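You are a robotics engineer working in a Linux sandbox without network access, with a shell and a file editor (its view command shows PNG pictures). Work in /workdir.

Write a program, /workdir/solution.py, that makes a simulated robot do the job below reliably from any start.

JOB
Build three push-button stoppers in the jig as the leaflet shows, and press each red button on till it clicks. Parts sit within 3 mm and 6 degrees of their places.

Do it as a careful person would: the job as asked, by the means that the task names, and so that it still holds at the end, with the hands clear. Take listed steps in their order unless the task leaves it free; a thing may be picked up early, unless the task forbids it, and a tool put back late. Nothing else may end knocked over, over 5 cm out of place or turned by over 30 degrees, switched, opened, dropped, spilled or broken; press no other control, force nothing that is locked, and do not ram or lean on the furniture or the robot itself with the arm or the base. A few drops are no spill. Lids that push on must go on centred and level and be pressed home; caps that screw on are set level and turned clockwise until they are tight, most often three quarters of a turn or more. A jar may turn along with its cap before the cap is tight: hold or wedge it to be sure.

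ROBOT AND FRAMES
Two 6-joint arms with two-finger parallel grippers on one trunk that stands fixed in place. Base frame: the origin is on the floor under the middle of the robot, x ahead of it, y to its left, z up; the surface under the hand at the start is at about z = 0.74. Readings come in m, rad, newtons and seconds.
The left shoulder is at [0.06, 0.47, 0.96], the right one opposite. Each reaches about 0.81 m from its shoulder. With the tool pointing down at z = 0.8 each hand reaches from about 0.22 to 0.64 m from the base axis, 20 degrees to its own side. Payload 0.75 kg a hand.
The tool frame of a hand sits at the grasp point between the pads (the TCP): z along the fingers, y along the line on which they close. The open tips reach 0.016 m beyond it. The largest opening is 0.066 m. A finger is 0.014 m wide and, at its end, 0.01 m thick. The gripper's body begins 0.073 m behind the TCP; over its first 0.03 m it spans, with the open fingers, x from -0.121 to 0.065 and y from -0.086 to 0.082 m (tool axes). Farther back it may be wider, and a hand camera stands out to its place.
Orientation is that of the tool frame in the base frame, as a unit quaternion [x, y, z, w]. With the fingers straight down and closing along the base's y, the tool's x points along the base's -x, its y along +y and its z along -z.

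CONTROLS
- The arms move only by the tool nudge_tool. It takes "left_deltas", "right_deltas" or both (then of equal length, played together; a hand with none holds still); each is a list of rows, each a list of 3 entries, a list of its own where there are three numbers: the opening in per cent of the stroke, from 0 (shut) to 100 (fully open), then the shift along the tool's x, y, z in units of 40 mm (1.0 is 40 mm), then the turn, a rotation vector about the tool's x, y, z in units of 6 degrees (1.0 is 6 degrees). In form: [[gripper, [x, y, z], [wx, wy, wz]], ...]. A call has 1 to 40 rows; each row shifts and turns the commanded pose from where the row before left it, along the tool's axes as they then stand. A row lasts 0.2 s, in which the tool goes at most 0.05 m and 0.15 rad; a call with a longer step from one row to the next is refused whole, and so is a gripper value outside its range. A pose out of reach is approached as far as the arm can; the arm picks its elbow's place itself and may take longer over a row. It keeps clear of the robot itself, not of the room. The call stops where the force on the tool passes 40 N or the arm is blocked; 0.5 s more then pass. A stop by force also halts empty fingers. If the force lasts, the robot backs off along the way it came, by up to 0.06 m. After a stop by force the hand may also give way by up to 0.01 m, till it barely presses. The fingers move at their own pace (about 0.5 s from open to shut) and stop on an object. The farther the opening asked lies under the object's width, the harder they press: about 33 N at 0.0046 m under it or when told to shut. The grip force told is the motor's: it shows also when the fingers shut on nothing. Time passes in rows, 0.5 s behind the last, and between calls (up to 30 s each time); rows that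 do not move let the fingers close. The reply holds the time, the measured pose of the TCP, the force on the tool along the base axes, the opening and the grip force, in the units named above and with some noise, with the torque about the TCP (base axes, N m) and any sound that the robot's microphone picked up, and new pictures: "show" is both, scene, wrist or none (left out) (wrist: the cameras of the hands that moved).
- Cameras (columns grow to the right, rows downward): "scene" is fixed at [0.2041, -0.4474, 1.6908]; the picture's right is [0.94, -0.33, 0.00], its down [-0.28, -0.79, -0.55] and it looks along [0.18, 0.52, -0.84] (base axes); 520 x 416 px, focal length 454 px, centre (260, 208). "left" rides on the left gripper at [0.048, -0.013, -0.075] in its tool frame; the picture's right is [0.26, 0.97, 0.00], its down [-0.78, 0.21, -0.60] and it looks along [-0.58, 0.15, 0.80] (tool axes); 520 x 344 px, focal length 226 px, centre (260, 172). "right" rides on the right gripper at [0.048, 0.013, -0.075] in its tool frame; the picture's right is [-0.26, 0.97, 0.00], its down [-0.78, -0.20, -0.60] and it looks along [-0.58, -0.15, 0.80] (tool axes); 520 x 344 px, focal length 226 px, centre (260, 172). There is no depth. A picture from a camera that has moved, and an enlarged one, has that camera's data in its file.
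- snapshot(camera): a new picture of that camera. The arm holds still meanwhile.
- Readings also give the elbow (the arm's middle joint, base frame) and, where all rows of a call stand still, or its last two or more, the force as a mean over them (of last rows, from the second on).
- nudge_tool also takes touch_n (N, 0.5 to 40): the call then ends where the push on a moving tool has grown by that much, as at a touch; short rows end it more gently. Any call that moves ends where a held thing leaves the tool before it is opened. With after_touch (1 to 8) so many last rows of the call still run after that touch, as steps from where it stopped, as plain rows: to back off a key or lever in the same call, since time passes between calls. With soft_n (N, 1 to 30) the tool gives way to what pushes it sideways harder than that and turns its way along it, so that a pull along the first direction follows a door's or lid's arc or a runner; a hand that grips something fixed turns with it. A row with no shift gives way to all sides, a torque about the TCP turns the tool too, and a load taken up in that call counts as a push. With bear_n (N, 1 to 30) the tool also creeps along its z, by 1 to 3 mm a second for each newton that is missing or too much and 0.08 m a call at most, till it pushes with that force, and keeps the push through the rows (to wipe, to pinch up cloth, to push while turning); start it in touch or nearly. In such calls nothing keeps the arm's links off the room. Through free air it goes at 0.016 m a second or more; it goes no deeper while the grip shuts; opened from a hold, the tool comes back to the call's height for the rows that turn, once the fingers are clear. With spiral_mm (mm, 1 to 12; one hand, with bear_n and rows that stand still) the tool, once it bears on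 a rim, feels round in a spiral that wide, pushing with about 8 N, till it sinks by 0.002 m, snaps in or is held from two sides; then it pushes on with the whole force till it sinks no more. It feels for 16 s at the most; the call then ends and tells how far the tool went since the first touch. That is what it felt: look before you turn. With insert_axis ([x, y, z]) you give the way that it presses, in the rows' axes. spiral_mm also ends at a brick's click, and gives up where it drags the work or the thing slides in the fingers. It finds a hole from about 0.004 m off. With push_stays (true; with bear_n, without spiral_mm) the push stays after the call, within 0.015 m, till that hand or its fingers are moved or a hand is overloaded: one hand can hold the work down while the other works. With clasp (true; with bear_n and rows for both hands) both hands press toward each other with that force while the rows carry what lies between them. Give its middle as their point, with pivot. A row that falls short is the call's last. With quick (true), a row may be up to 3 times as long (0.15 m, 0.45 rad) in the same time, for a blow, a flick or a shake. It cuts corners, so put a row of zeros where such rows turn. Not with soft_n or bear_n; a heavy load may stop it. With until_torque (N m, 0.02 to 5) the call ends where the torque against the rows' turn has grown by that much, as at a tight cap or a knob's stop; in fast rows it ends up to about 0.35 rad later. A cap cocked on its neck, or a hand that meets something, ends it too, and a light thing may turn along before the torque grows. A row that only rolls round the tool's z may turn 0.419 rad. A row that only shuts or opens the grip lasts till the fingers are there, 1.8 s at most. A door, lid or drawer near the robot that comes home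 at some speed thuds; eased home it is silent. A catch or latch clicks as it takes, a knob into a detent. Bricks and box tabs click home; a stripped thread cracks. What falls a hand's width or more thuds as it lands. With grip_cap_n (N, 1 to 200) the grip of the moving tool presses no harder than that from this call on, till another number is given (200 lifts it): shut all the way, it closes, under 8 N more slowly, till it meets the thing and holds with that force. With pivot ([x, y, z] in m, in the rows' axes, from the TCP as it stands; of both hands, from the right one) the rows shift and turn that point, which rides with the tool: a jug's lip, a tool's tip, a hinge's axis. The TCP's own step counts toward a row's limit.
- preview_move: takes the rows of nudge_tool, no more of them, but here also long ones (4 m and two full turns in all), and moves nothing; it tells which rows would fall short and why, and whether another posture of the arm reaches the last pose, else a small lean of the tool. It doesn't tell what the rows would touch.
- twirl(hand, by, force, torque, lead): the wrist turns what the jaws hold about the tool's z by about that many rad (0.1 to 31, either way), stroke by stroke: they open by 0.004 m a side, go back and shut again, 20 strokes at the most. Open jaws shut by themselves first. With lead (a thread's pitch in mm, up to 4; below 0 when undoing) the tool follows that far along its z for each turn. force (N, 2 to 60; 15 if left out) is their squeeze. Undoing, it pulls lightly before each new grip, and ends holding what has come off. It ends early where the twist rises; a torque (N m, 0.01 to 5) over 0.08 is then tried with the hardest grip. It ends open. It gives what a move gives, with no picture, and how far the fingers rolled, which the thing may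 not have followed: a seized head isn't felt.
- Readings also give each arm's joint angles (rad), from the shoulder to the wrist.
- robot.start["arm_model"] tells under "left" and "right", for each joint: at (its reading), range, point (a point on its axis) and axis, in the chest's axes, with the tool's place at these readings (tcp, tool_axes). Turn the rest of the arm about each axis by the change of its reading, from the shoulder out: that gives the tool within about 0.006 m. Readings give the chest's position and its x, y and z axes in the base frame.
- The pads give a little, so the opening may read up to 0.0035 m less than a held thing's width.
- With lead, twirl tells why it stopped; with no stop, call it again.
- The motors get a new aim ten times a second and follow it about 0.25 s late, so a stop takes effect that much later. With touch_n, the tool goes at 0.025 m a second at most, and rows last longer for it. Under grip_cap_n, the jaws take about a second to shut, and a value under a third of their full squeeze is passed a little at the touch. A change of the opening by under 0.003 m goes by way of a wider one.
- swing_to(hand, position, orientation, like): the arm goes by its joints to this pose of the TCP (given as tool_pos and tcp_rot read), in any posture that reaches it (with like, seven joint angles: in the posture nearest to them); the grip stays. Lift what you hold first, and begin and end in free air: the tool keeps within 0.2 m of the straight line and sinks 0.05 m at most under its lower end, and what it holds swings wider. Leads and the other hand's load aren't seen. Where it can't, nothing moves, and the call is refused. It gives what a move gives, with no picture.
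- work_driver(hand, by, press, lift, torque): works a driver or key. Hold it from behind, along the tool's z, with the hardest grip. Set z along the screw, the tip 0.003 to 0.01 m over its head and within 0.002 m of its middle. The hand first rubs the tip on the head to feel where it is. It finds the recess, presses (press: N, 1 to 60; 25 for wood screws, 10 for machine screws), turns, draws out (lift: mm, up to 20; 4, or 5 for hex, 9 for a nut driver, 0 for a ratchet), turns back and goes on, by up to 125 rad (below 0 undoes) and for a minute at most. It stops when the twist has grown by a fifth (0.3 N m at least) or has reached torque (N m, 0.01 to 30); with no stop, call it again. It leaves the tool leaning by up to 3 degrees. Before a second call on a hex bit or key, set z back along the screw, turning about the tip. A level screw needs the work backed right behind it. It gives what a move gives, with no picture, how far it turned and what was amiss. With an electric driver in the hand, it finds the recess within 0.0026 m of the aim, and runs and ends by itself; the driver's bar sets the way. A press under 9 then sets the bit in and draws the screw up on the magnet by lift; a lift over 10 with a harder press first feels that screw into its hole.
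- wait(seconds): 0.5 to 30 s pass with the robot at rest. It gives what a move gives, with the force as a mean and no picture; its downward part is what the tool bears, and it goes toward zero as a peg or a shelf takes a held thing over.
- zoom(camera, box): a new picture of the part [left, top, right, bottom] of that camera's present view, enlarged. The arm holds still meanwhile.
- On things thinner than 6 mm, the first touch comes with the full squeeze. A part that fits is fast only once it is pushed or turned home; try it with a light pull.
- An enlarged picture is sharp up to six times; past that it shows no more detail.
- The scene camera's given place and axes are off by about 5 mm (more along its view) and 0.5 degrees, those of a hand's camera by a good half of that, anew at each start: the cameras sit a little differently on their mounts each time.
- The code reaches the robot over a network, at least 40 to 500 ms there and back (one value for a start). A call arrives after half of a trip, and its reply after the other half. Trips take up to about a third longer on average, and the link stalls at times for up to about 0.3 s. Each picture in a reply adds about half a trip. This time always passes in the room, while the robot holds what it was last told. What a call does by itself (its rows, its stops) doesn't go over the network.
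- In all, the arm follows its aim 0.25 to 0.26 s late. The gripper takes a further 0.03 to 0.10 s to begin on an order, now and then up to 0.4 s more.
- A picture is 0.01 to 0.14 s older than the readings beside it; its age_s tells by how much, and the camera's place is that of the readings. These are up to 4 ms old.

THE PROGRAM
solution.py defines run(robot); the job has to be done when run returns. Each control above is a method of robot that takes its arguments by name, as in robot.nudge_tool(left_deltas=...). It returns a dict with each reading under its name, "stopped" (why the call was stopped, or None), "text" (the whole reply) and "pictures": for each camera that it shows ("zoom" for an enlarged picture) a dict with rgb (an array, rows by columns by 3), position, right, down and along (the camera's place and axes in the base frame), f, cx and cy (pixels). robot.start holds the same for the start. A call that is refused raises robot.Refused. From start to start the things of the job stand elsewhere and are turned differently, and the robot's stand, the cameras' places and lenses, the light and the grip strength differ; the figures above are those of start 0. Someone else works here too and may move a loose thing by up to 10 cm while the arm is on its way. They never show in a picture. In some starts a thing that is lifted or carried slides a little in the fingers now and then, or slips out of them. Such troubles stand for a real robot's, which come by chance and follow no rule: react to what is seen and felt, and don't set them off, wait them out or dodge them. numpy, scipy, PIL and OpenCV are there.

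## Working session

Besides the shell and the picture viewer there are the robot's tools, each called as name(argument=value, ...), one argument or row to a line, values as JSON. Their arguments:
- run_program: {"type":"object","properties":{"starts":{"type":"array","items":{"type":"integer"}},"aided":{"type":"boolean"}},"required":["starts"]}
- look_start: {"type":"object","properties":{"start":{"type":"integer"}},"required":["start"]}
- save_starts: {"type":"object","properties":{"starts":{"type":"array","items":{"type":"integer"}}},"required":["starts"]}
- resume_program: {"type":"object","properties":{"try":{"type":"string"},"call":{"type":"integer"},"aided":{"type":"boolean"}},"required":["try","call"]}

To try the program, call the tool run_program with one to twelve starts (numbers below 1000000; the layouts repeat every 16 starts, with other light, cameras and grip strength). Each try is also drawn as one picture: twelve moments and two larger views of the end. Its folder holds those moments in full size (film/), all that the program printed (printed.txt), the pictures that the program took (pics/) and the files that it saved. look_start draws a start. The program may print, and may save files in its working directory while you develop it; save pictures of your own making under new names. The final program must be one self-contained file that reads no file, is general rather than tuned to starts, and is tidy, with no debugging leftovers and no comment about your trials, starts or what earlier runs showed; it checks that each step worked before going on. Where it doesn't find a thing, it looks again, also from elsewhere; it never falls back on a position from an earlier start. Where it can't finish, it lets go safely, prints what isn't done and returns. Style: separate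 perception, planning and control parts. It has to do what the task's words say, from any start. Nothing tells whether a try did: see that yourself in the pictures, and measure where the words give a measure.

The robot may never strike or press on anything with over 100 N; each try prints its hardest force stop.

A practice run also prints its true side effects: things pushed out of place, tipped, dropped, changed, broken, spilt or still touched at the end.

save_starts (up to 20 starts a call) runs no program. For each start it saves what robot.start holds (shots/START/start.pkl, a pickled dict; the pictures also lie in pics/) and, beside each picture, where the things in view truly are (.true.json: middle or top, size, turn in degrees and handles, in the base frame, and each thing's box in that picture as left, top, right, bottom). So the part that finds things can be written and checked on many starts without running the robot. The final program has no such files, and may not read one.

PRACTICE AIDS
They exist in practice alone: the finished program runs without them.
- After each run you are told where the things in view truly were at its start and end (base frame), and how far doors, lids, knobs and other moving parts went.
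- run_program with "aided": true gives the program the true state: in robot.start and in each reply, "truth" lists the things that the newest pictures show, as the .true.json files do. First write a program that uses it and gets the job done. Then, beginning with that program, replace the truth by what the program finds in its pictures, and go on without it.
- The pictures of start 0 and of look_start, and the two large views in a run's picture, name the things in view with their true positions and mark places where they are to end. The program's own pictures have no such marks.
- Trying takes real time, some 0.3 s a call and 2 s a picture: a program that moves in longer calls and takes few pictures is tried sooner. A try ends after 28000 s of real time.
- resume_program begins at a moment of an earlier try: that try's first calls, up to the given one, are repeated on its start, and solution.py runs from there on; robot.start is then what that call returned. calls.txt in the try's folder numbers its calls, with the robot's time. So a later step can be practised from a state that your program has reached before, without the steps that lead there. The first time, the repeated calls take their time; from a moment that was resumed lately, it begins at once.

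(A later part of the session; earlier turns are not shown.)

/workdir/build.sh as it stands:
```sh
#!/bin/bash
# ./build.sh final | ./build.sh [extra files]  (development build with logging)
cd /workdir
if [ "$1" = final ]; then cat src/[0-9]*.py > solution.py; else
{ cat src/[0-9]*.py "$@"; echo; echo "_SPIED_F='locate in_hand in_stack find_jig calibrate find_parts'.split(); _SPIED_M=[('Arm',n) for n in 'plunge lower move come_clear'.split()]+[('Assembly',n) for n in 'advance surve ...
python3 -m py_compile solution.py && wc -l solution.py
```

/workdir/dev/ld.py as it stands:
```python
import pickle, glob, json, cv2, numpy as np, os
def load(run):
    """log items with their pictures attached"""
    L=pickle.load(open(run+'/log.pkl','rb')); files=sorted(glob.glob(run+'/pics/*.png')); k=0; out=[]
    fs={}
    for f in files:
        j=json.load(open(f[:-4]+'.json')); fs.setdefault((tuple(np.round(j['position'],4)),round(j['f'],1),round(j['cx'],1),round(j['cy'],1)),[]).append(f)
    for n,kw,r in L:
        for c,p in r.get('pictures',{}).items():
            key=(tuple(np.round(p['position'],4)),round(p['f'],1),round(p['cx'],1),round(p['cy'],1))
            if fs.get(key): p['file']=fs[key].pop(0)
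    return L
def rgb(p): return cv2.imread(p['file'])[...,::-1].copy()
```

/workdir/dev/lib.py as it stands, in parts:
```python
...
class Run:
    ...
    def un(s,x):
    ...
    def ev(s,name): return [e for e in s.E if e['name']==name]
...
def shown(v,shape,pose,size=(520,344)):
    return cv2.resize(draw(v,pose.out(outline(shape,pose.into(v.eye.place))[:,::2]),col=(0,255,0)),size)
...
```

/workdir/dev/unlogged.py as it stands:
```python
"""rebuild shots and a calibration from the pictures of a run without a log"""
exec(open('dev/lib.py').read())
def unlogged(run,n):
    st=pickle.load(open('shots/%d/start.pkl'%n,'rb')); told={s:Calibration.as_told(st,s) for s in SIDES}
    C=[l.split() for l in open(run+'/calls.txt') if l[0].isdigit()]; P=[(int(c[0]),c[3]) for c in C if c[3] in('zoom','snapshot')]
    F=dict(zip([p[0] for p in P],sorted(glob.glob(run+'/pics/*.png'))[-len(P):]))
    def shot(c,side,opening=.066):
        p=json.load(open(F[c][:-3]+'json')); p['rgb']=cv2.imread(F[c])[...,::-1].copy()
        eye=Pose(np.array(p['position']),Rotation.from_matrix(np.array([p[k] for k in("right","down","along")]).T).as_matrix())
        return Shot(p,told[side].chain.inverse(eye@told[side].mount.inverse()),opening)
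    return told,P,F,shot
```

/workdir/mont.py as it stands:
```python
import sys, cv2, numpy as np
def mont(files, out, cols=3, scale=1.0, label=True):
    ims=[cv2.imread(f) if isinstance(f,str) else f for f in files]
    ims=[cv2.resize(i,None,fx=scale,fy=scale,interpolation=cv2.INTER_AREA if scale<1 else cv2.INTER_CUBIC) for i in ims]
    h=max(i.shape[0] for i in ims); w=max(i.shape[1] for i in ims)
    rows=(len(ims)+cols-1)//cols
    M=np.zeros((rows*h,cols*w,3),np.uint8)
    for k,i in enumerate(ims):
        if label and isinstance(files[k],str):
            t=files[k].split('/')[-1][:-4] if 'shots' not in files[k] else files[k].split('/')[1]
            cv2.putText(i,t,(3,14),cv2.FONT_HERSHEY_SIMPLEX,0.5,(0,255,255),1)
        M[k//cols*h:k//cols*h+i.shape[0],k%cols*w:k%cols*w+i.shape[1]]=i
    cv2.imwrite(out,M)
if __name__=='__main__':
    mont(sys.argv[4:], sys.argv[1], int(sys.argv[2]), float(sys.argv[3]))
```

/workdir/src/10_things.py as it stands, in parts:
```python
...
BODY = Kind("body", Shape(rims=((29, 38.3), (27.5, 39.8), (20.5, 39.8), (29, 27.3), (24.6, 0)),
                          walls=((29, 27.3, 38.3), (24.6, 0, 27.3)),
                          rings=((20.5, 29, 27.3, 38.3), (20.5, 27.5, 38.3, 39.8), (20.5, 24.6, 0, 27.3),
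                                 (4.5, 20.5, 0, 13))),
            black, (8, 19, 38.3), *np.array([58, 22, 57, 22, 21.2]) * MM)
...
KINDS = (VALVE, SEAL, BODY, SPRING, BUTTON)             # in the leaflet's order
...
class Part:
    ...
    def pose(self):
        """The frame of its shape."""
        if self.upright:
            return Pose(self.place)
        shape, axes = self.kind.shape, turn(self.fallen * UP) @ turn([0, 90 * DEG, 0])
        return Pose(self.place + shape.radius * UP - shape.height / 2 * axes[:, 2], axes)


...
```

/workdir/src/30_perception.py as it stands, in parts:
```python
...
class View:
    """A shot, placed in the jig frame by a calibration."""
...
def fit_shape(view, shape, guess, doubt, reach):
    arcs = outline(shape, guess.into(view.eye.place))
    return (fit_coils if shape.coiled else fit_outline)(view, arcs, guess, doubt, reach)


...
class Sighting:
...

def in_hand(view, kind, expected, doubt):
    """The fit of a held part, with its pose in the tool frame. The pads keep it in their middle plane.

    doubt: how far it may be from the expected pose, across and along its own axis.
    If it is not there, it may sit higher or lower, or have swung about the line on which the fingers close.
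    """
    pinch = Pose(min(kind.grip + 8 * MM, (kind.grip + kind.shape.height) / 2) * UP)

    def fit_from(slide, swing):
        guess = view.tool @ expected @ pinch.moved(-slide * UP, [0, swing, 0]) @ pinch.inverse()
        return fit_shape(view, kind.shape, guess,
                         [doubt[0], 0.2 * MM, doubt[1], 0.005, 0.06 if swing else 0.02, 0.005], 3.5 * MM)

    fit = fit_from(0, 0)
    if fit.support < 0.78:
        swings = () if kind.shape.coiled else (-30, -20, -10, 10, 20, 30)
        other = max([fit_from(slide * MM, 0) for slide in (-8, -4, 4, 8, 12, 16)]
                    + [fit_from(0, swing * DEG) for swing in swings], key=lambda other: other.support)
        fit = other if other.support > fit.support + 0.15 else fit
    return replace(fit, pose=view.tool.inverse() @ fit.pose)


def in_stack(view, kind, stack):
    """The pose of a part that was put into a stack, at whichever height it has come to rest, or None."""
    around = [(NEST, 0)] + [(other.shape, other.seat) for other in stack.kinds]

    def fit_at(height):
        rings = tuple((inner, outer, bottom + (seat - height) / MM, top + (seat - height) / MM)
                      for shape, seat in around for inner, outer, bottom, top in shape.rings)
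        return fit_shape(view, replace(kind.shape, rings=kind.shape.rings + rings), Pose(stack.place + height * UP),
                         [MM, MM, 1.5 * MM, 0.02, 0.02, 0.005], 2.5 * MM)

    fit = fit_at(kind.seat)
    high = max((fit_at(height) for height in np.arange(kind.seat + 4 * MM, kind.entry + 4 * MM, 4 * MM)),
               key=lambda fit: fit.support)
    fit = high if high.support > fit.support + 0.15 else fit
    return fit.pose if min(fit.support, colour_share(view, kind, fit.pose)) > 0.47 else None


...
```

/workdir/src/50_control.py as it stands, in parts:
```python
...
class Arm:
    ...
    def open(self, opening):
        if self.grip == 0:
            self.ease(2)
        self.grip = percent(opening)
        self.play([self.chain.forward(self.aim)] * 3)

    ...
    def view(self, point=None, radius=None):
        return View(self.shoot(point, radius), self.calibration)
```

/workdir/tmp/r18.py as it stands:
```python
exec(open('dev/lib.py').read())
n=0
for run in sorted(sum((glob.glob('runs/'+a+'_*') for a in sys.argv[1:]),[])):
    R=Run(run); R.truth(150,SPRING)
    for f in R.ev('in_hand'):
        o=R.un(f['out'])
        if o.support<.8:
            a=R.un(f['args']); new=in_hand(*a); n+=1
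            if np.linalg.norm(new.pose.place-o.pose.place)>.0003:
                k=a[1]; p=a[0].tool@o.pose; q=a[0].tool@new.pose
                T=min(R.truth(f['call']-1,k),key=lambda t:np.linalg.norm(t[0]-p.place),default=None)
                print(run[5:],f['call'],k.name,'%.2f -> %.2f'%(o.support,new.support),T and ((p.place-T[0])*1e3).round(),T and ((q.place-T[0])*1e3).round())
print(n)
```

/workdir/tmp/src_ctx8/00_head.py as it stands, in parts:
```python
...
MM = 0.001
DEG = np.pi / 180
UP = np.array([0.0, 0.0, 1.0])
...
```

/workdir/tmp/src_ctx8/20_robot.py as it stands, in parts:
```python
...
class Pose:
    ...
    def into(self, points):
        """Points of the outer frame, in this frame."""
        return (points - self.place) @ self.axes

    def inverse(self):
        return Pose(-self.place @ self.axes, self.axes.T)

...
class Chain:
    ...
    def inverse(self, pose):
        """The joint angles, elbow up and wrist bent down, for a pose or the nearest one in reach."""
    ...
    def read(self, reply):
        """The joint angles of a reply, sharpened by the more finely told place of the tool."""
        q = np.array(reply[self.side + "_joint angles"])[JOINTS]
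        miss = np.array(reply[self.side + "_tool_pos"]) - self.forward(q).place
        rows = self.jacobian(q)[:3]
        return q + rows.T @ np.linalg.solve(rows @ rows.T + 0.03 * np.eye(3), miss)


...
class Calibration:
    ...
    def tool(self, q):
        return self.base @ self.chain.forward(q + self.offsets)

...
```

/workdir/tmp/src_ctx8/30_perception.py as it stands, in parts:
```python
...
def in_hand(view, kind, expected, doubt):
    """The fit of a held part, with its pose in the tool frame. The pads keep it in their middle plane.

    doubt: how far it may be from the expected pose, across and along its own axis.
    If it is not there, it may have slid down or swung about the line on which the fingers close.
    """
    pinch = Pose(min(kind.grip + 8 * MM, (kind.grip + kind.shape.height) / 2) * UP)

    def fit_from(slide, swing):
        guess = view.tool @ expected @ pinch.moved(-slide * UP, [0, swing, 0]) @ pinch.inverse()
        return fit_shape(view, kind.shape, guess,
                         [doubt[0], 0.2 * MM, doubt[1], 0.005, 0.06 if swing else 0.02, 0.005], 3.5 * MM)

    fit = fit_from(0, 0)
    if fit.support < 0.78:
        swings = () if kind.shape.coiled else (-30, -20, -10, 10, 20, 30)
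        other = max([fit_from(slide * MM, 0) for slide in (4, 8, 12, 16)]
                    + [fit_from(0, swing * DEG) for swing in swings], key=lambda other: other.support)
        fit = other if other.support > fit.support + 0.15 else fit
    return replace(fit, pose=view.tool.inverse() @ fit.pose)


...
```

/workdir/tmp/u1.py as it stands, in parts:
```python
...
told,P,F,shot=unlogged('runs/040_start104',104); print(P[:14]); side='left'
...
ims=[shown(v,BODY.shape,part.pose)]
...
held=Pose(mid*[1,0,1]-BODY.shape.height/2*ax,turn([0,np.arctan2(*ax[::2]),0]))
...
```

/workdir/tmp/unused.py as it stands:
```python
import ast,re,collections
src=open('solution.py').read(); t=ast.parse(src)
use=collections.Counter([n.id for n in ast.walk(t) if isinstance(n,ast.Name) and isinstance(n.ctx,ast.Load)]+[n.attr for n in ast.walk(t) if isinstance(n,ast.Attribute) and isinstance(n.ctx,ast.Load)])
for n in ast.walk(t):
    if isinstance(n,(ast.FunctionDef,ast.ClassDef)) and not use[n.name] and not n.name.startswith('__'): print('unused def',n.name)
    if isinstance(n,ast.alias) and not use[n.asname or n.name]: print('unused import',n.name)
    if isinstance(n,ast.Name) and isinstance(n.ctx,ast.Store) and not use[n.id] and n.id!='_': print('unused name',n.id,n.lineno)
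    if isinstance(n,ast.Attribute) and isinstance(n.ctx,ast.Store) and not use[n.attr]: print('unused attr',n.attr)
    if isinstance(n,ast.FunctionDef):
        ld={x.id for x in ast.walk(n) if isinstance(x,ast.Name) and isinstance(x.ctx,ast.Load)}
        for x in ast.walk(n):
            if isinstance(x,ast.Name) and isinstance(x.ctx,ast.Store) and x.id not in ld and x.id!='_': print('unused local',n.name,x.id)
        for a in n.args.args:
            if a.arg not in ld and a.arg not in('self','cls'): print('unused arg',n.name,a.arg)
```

```bash
cd /workdir && head -30 dev/lib.py; ./build.sh; time python3 tmp/r18.py 030 035 037 038 2>&1 | tail -60
```

```text
"""offline helpers: the solution's sources + logged runs"""
import sys,glob,pickle,time,json,os
sys.path[:0]=['/workdir','/workdir/dev']
for f in sorted(glob.glob('/workdir/src/[0-9]*.py')): exec(compile(open(f).read(),f,'exec'))
from ld import load, rgb
from mont import mont
np.set_printoptions(precision=2,suppress=True,linewidth=200)
def shots(run):
    L=load(run); st=L[0][2]; cal={s:Calibration.as_told(st,s) for s in SIDES}; out=[]; last=st; truth={}
    for n,kw,r in L:
        if 'left_tool_pos' in r: last=r
        if n in('zoom','snapshot') and kw['camera'] in SIDES:
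            s=kw['camera']; p=list(r['pictures'].values())[0]
            if 'file' not in p: continue
            p['rgb']=rgb(p); p['truth']=r.get('truth'); out.append((s,n,Shot(p,cal[s].chain.read(last),last[s+'_grip_width'])))
    return cal,out
def draw(view,pts,s=1,col=(255,0,255),im=None,mask=False):
    if im is None:
        im=np.uint8(view.rgb*.7+(76*(1-view.clear[...,None])*[1,0,1] if mask else view.rgb*.3))[...,::-1].copy()
        if s!=1: im=cv2.resize(im,None,fx=s,fy=s,interpolation=cv2.INTER_CUBIC)
    for u in (view.pixels(np.reshape(pts,(-1,3)))+.5)*s-.5:
        if abs(u).max()<5000: cv2.circle(im,(int(u[0]*16),int(u[1]*16)),8,col,-1,cv2.LINE_AA,4)
    return im
NAMES={'stopper valve':VALVE,'valve seal':SEAL,'stopper body':BODY,'button spring':SPRING,'push button':BUTTON}
def truths(S):
    T={}
    for s,n,sh in S:
        for t in sh.picture['truth'] or []:
            if t['name'] in NAMES: T[(t['name'],tuple(t['centre']))]=(NAMES[t['name']],np.array(t['centre']))
    return list(T.values())
1629 solution.py
030_start47 298 spring 0.75 -> 0.96 [1. 1. 0.] [0. 0. 3.]
030_start50 170 valve 0.58 -> 0.86 [-0. -0.  1.] [-0. -1.  4.]
030_start51 315 spring 0.64 -> 0.82 [ 2. -2. -2.] [ 2. -2. -1.]
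035_start12 515 spring 0.76 -> 0.97 [ 1.  2. -2.] [ 1.  1. -1.]
035_start21 261 valve 0.69 -> 0.85 [ 1. -1.  2.] [ 0. -1.  6.]
035_start3 421 spring 0.69 -> 0.87 [ 8. -9. 11.] [ 7. -8. 13.]
035_start8 203 valve 0.79 -> 0.86 [ 1. -1.  0.] [ 0. -1.  5.]
037_start70 322 spring 0.78 -> 0.93 [-1.  0.  2.] [-1.  0.  5.]
037_start71 400 spring 0.68 -> 0.87 [-0. -0.  3.] [-1. -1.  6.]
037_start72 92 valve 0.72 -> 0.88 [ 0. -0.  1.] [-0.  0.  4.]
037_start73 529 spring 0.70 -> 0.95 [ 1.  1. -2.] [1. 1. 3.]
037_start75 218 body 0.25 -> 0.58 [-3. -1. -4.] [-2. -1.  2.]
037_start75 222 body 0.25 -> 0.54 [ 1. -1. -1.] [-1. -2.  4.]
037_start75 225 body 0.36 -> 0.58 [-5. -5. -4.] [-2. -1.  2.]
038_start73 315 body 0.29 -> 0.90 [-1.  1. -5.] [-0.  1.  0.]
038_start73 319 body 0.24 -> 0.93 [-1.  1. -5.] [ 0. -0.  1.]
038_start73 322 body 0.30 -> 0.89 [-1.  1. -5.] [-0.  0.  0.]
038_start73 346 spring 0.70 -> 0.87 [ 2.  1. -2.] [2. 1. 1.]
038_start78 405 spring 0.71 -> 0.91 [ 1. -1.  0.] [ 1. -1.  1.]
038_start81 101 valve 0.74 -> 0.92 [-0.  0.  1.] [-1.  0.  4.]
038_start81 465 spring 0.76 -> 0.96 [ 0.  0. -1.] [-0.  0.  2.]
038_start83 334 spring 0.66 -> 0.86 [ 2. -2. -2.] [ 2. -1. -0.]
038_start87 372 spring 0.78 -> 0.94 [0. 1. 0.] [0. 1. 1.]
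038_start87 375 spring 0.60 -> 0.79 [ 0.  1. -3.] [-0.  0.  2.]
038_start87 393 spring 0.77 -> 0.94 [ 2.  1. -1.] [ 2.  1. -1.]
178
real	2m13.676s
user	1m54.318s
sys	0m8.522s
```

```bash
cd /workdir && python3 tmp/u1.py
```

```text
[(6, 'zoom'), (7, 'snapshot'), (9, 'snapshot'), (12, 'snapshot'), (15, 'snapshot'), (18, 'snapshot'), (21, 'snapshot'), (24, 'snapshot'), (28, 'zoom'), (29, 'snapshot'), (31, 'snapshot'), (34, 'snapshot'), (37, 'snapshot'), (40, 'snapshot')]
fingers 1
6 [3.1 1.  0.6 0.3 2.2 0.6 0.6 0.9 1.  0.5 0.9 1.  0.4 0.3 0.6 0.3] [-1.3 -0.1  0.1  0.8 -0.   0.   0.5  1.   0.3  0.1  0.3  0.9  0.8  0.6 -0.4 -0.4 -0.5  0.1]
located [194.84  -7.24  -1.48]
mid [11.95 -0.96 20.48] tilt 28.697525100798927
343 sup 0.45 [ 2.14 -0.86  5.64] foot [196.55  -8.53   4.16] [-1.66  0.85]
347 sup 0.54 [1.64 0.12 2.39] foot [  0.91 -87.01  93.18] [-1.37  2.01]
350 sup 0.50 [ 0.07 -0.02 -0.13] foot [  2.34 -90.32  58.31] [-1.5   2.28]
357 nest seen at [ -0.15 -84.9   -0.23] 0.9108910891089109
360 nest seen at [  0.28 -85.    -0.56] 0.9727272727272728
```

```bash
cd /workdir && python3 - <<'E'
p='src/30_perception.py'; s=open(p).read()
s=s.replace('''    If it is not there, it may sit higher or lower, or have swung about the line on which the fingers close.
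''','''    If it is not there, it may have slid down or swung about the line on which the fingers close.
    If there is hardly a sign of it, it may also sit higher: the hand can rise as it grips.
''')
s=s.replace('''        swings = () if kind.shape.coiled else (-30, -20, -10, 10, 20, 30)
        other = max([fit_from(slide * MM, 0) for slide in (-8, -4, 4, 8, 12, 16)]
''','''        slides = (4, 8, 12, 16) + ((-3, -6, -9) if fit.support < 0.5 else ())
        swings = () if kind.shape.coiled else (-30, -20, -10, 10, 20, 30)
        other = max([fit_from(slide * MM, 0) for slide in slides]
''')
open(p,'w').write(s)
E
(python3 tmp/r18.py 030 035 037 038 2>&1 | tail -30) ; python3 tmp/u1.py | tail -6
```

```text
037_start75 218 body 0.25 -> 0.88 [-3. -1. -4.] [-0. -1.  1.]
037_start75 222 body 0.25 -> 0.78 [ 1. -1. -1.] [ 1. -0.  2.]
037_start75 225 body 0.36 -> 0.83 [-5. -5. -4.] [0. 0. 0.]
038_start73 315 body 0.29 -> 0.93 [-1.  1. -5.] [-0.  1.  0.]
038_start73 319 body 0.24 -> 0.93 [-1.  1. -5.] [ 0. -0.  1.]
038_start73 322 body 0.30 -> 0.89 [-1.  1. -5.] [-0.  0.  0.]
178
mid [11.95 -0.96 20.48] tilt 28.697525100798927
343 sup 0.46 [ 1.61 -0.88  5.84] foot [196.14  -8.2    4.36] [-1.47  1.01]
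347 sup 0.49 [1.34 0.43 2.57] foot [  0.73 -86.14  93.56] [-1.42  1.6 ]
350 sup 0.48 [ 0.79 -0.24 -0.47] foot [  2.37 -90.18  58.38] [-1.59  2.2 ]
357 nest seen at [ -0.15 -84.9   -0.23] 0.9108910891089109
360 nest seen at [  0.28 -85.    -0.56] 0.9727272727272728
```

View /workdir/tmp/a.png

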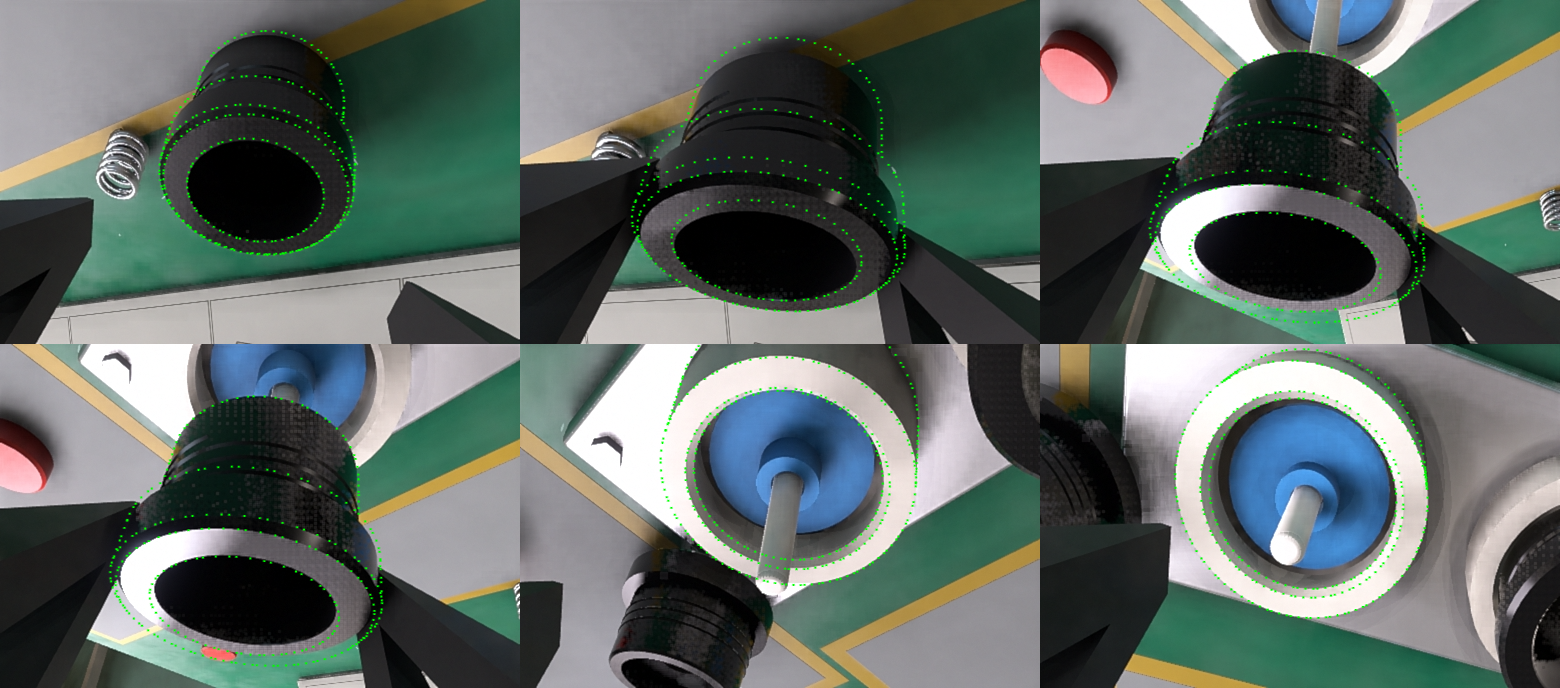

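```bash
cd /workdir && sed -n '1,/^held=/p' tmp/u1.py > tmp/u2.py && cat >> tmp/u2.py <<'E'
print('held0',held.place*1e3)
for cc in (343,347,350):
    v=View(shot(cc,side,.0557),c); best=[]
    for dx,dy,dz in product((-8,-4,0,4,8),(-3,0,3),(-9,-6,-3,0,3,6,9)):
        g=v.tool@held@Pose(np.array([dx,dy,dz])*MM)
        f=fit_shape(v,BODY.shape,g,[3*MM,2*MM,3*MM,.01,.03,.01],3.5*MM); best.append((f.support,f))
    best.sort(key=lambda t:-t[0])
    for s,f in best[:3]: print(cc,'%.2f'%s,((v.tool@held).into(f.pose.place)*1e3).round(1),'foot',(f.pose.place*1e3).round(1),(f.pose.axes[:2,2]/DEG).round(1))
    ims.append(shown(v,BODY.shape,best[0][1].pose))
cv2.imwrite('tmp/a.png',np.vstack([np.hstack(ims[:2]),np.hstack(ims[2:])]))
E
python3 tmp/u2.py | tail -12; sed -n '335,352p' runs/040_start104/calls.txt | cut -c1-200
```

```text
located [194.84  -7.24  -1.48]
mid [11.95 -0.96 20.48] tilt 28.697525100798927
held0 [21.51 -0.   37.94]
343 0.86 [ 5.  -0.7  4.8] foot [198.9 -10.2   3.3] [-0.5  0.7]
343 0.85 [ 5.1 -0.7  4.8] foot [199.  -10.3   3.3] [-0.6  0.7]
343 0.83 [ 5.  -0.7  4.8] foot [198.9 -10.2   3.3] [-0.5  0.7]
347 0.90 [ 5.3 -0.7  4.7] foot [  1.8 -88.2  89.8] [0.1 0.5]
347 0.88 [ 5.3 -0.6  4.7] foot [  1.9 -88.3  89.8] [0.  0.5]
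347 0.80 [ 5.1 -0.7  4.8] foot [  1.7 -88.1  89.9] [0.1 0.5]
350 0.94 [ 5.2 -0.6  4.7] foot [  3.2 -91.5  55.1] [-0.1  0.8]
350 0.89 [ 5.2 -0.6  4.8] foot [  3.2 -91.4  55.1] [-0.1  0.8]
350 0.88 [ 5.2 -0.6  4.7] foot [  3.3 -91.4  55.1] [-0.1  0.8]
335 692.3 s nudge_tool
336 697.8 s nudge_tool
337 698.7 s swing_to
338 698.9 s zoom
339 700.5 s nudge_tool
340 701.6 s nudge_tool
341 703.3 s nudge_tool
342 705.4 s nudge_tool
343 705.6 s zoom
344 708.4 s nudge_tool
345 711.1 s nudge_tool
346 712.0 s swing_to
347 712.1 s zoom
348 713.9 s nudge_tool
349 715.5 s nudge_tool
350 715.8 s zoom
351 717.7 s nudge_tool
352 718.8 s nudge_tool
```

View /workdir/tmp/a.png

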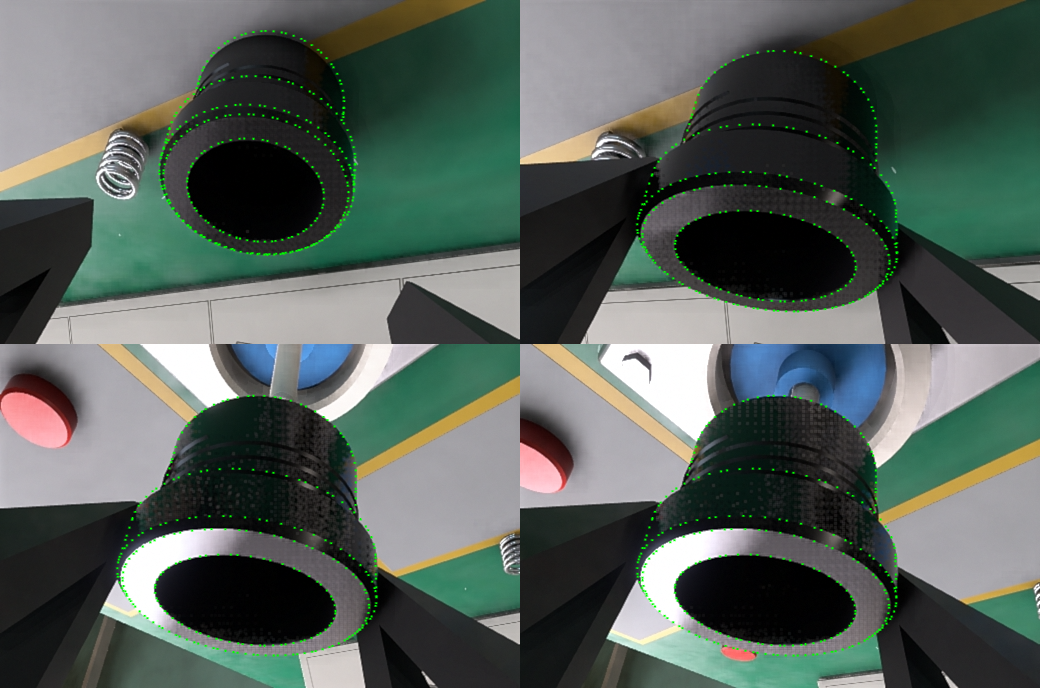

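```bash
cd /workdir && python3 - <<'E'
p='src/30_perception.py'; s=open(p).read()
a=s.index('def in_hand'); b=s.index('def in_stack')
s=s[:a]+'''def better(fit, others):
    """The best of the other fits, if it is clearly better than this one."""
    other = max(others, key=lambda other: other.support)
    return other if other.support > fit.support + 0.15 else fit


def in_hand(view, kind, expected, doubt):
    """The fit of a held part, with its pose in the tool frame. The pads keep it in their middle plane.

    doubt: how far it may be from the expected pose, across and along its own axis.
    If it is not there, it may have slid down or swung about the line on which the fingers close.
    Failing that, it is sought all around: the hand can lurch as it grips.
    """
    pinch = Pose(min(kind.grip + 8 * MM, (kind.grip + kind.shape.height) / 2) * UP)

    def fit_from(across=0, along=0, swing=0, doubt=doubt):
        moved = pinch.moved(np.array([across, 0, along]) * MM, [0, swing * DEG, 0])
        return fit_shape(view, kind.shape, view.tool @ expected @ moved @ pinch.inverse(),
                         [doubt[0], 0.2 * MM, doubt[1], 0.005, 0.06 if swing else 0.02, 0.005], 3.5 * MM)

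    fit = fit_from()
    if fit.support < 0.78:
        swings = () if kind.shape.coiled else (-30, -20, -10, 10, 20, 30)
        fit = better(fit, [fit_from(along=along) for along in (-4, -8, -12, -16)]
                     + [fit_from(swing=swing) for swing in swings])
    if fit.support < 0.55:
        fit = better(fit, [fit_from(*shift, doubt=(2.5 * MM, 2.5 * MM)) for shift in product((-4, 0, 4), (-3, 0, 3, 6))])
    return replace(fit, pose=view.tool.inverse() @ fit.pose)


'''+s[b:]
s=s.replace('''    fit = fit_at(kind.seat)
    high = max((fit_at(height) for height in np.arange(kind.seat + 4 * MM, kind.entry + 4 * MM, 4 * MM)),
               key=lambda fit: fit.support)
    fit = high if high.support > fit.support + 0.15 else fit
''','''    fit = better(fit_at(kind.seat), map(fit_at, np.arange(kind.seat + 4 * MM, kind.entry + 4 * MM, 4 * MM)))
''')
open(p,'w').write(s)
E
grep -n "def moved" -A4 src/20_robot.py; awk 'length>120{print FILENAME": "FNR}' src/*.py
python3 tmp/u1.py | tail -6; (python3 tmp/r18.py 028 030 035 037 038 2>&1 | tail -30)
```

```text
45:    def moved(self, shift, twist=(0, 0, 0)):
46-        return Pose(self.place + shift, turn(twist) @ self.axes)
47-
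48-
49-# A finger's cross-sections in millimetres, tip first: z, its two ends along x, its two faces along y.
src/30_perception.py: 443
mid [11.95 -0.96 20.48] tilt 28.697525100798927
343 sup 0.81 [ 5.09 -0.59  4.77] foot [198.99 -10.21   3.29] [-0.63  0.55]
347 sup 0.88 [ 0.23 -0.05 -0.09] foot [  1.86 -88.28  89.77] [0.04 0.52]
350 sup 0.90 [-0.05  0.01  0.04] foot [  3.26 -91.49  55.08] [-0.14  0.79]
357 nest seen at [ -0.15 -84.9   -0.23] 0.9108910891089109
360 nest seen at [  0.28 -85.    -0.56] 0.9727272727272728
Traceback (most recent call last):
  File "/workdir/tmp/r18.py", line 8, in <module>
    a=R.un(f['args']); new=in_hand(*a); n+=1
  File "<string>", line 57, in un
  File "<string>", line 54, in un
  File "<string>", line 52, in un
  File "/workdir/dev/ld.py", line 13, in rgb
    def rgb(p): return cv2.imread(p['file'])[...,::-1].copy()
                                  ~^^^^^^^^
KeyError: 'file'
```

```bash
cd /workdir && python3 - <<'E'
p='src/30_perception.py'; s=open(p).read()
s=s.replace('''        fit = better(fit, [fit_from(*shift, doubt=(2.5 * MM, 2.5 * MM)) for shift in product((-4, 0, 4), (-3, 0, 3, 6))])
''','''        fit = better(fit, [fit_from(across, along, doubt=(2.5 * MM, 2.5 * MM))
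                           for across, along in product((-4, 0, 4), (-3, 0, 3, 6))])
''')
open(p,'w').write(s)
E
(python3 tmp/r18.py 030 035 037 038 2>&1 | tail -30); cat > tmp/r19.py <<'E'
exec(open('dev/lib.py').read())
S={k.name:[] for k in KINDS}
for run in sorted(sum((glob.glob('runs/'+a+'_*') for a in sys.argv[1:]),[])):
    R=Run(run)
    for f in R.ev('in_hand'):
        o=R.un(f['out'])
        if o.support<.62:
            a=R.un(f['args']); new=in_hand(*a); print(run[5:],f['call'],a[1].name,'%.2f -> %.2f'%(o.support,new.support))
E
python3 tmp/r19.py 030 035 037 038
```

```text
037_start70 222 body 0.54 -> 0.83 [-0. -0. -0.] [-1. -0.  0.]
037_start75 218 body 0.25 -> 0.90 [-3. -1. -4.] [-0. -1.  1.]
037_start75 222 body 0.25 -> 0.86 [ 1. -1. -1.] [ 1. -0.  1.]
037_start75 225 body 0.36 -> 0.86 [-5. -5. -4.] [0. 0. 0.]
038_start73 315 body 0.29 -> 0.93 [-1.  1. -5.] [-0.  1.  0.]
038_start73 319 body 0.24 -> 0.92 [-1.  1. -5.] [ 0. -0.  1.]
038_start73 322 body 0.30 -> 0.89 [-1.  1. -5.] [-0.  0.  0.]
178
030_start46 124 valve 0.58 -> 0.58
030_start50 170 valve 0.58 -> 0.58
035_start12 497 spring 0.55 -> 0.55
035_start18 527 spring 0.57 -> 0.57
037_start70 222 body 0.54 -> 0.83
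037_start71 154 valve 0.56 -> 0.56
037_start73 301 seal 0.60 -> 0.60
037_start73 305 seal 0.55 -> 0.55
037_start73 498 body 0.50 -> 0.50
037_start73 502 body 0.52 -> 0.52
037_start73 505 body 0.55 -> 0.55
037_start75 218 body 0.25 -> 0.90
037_start75 222 body 0.25 -> 0.86
037_start75 225 body 0.36 -> 0.86
038_start73 315 body 0.29 -> 0.93
038_start73 319 body 0.24 -> 0.92
038_start73 322 body 0.30 -> 0.89
038_start87 375 spring 0.60 -> 0.60
038_start87 396 spring 0.56 -> 0.56
```

```bash
cd /workdir && ./build.sh final && python3 tmp/unused.py; awk 'length>120{print FILENAME": "FNR}' solution.py; cp solution.py tmp/final_042.py; rm -rf tmp/src_ctx9; cp -r src tmp/src_ctx9; df -h /workdir | tail -1; free -g | head -2
```

```text
1579 solution.py
unused arg black b
unused def run
/dev/vda        252G  4.4G   77G   6% /
               total        used        free      shared  buff/cache   available
Mem:               3           0           3           0           0           3
```

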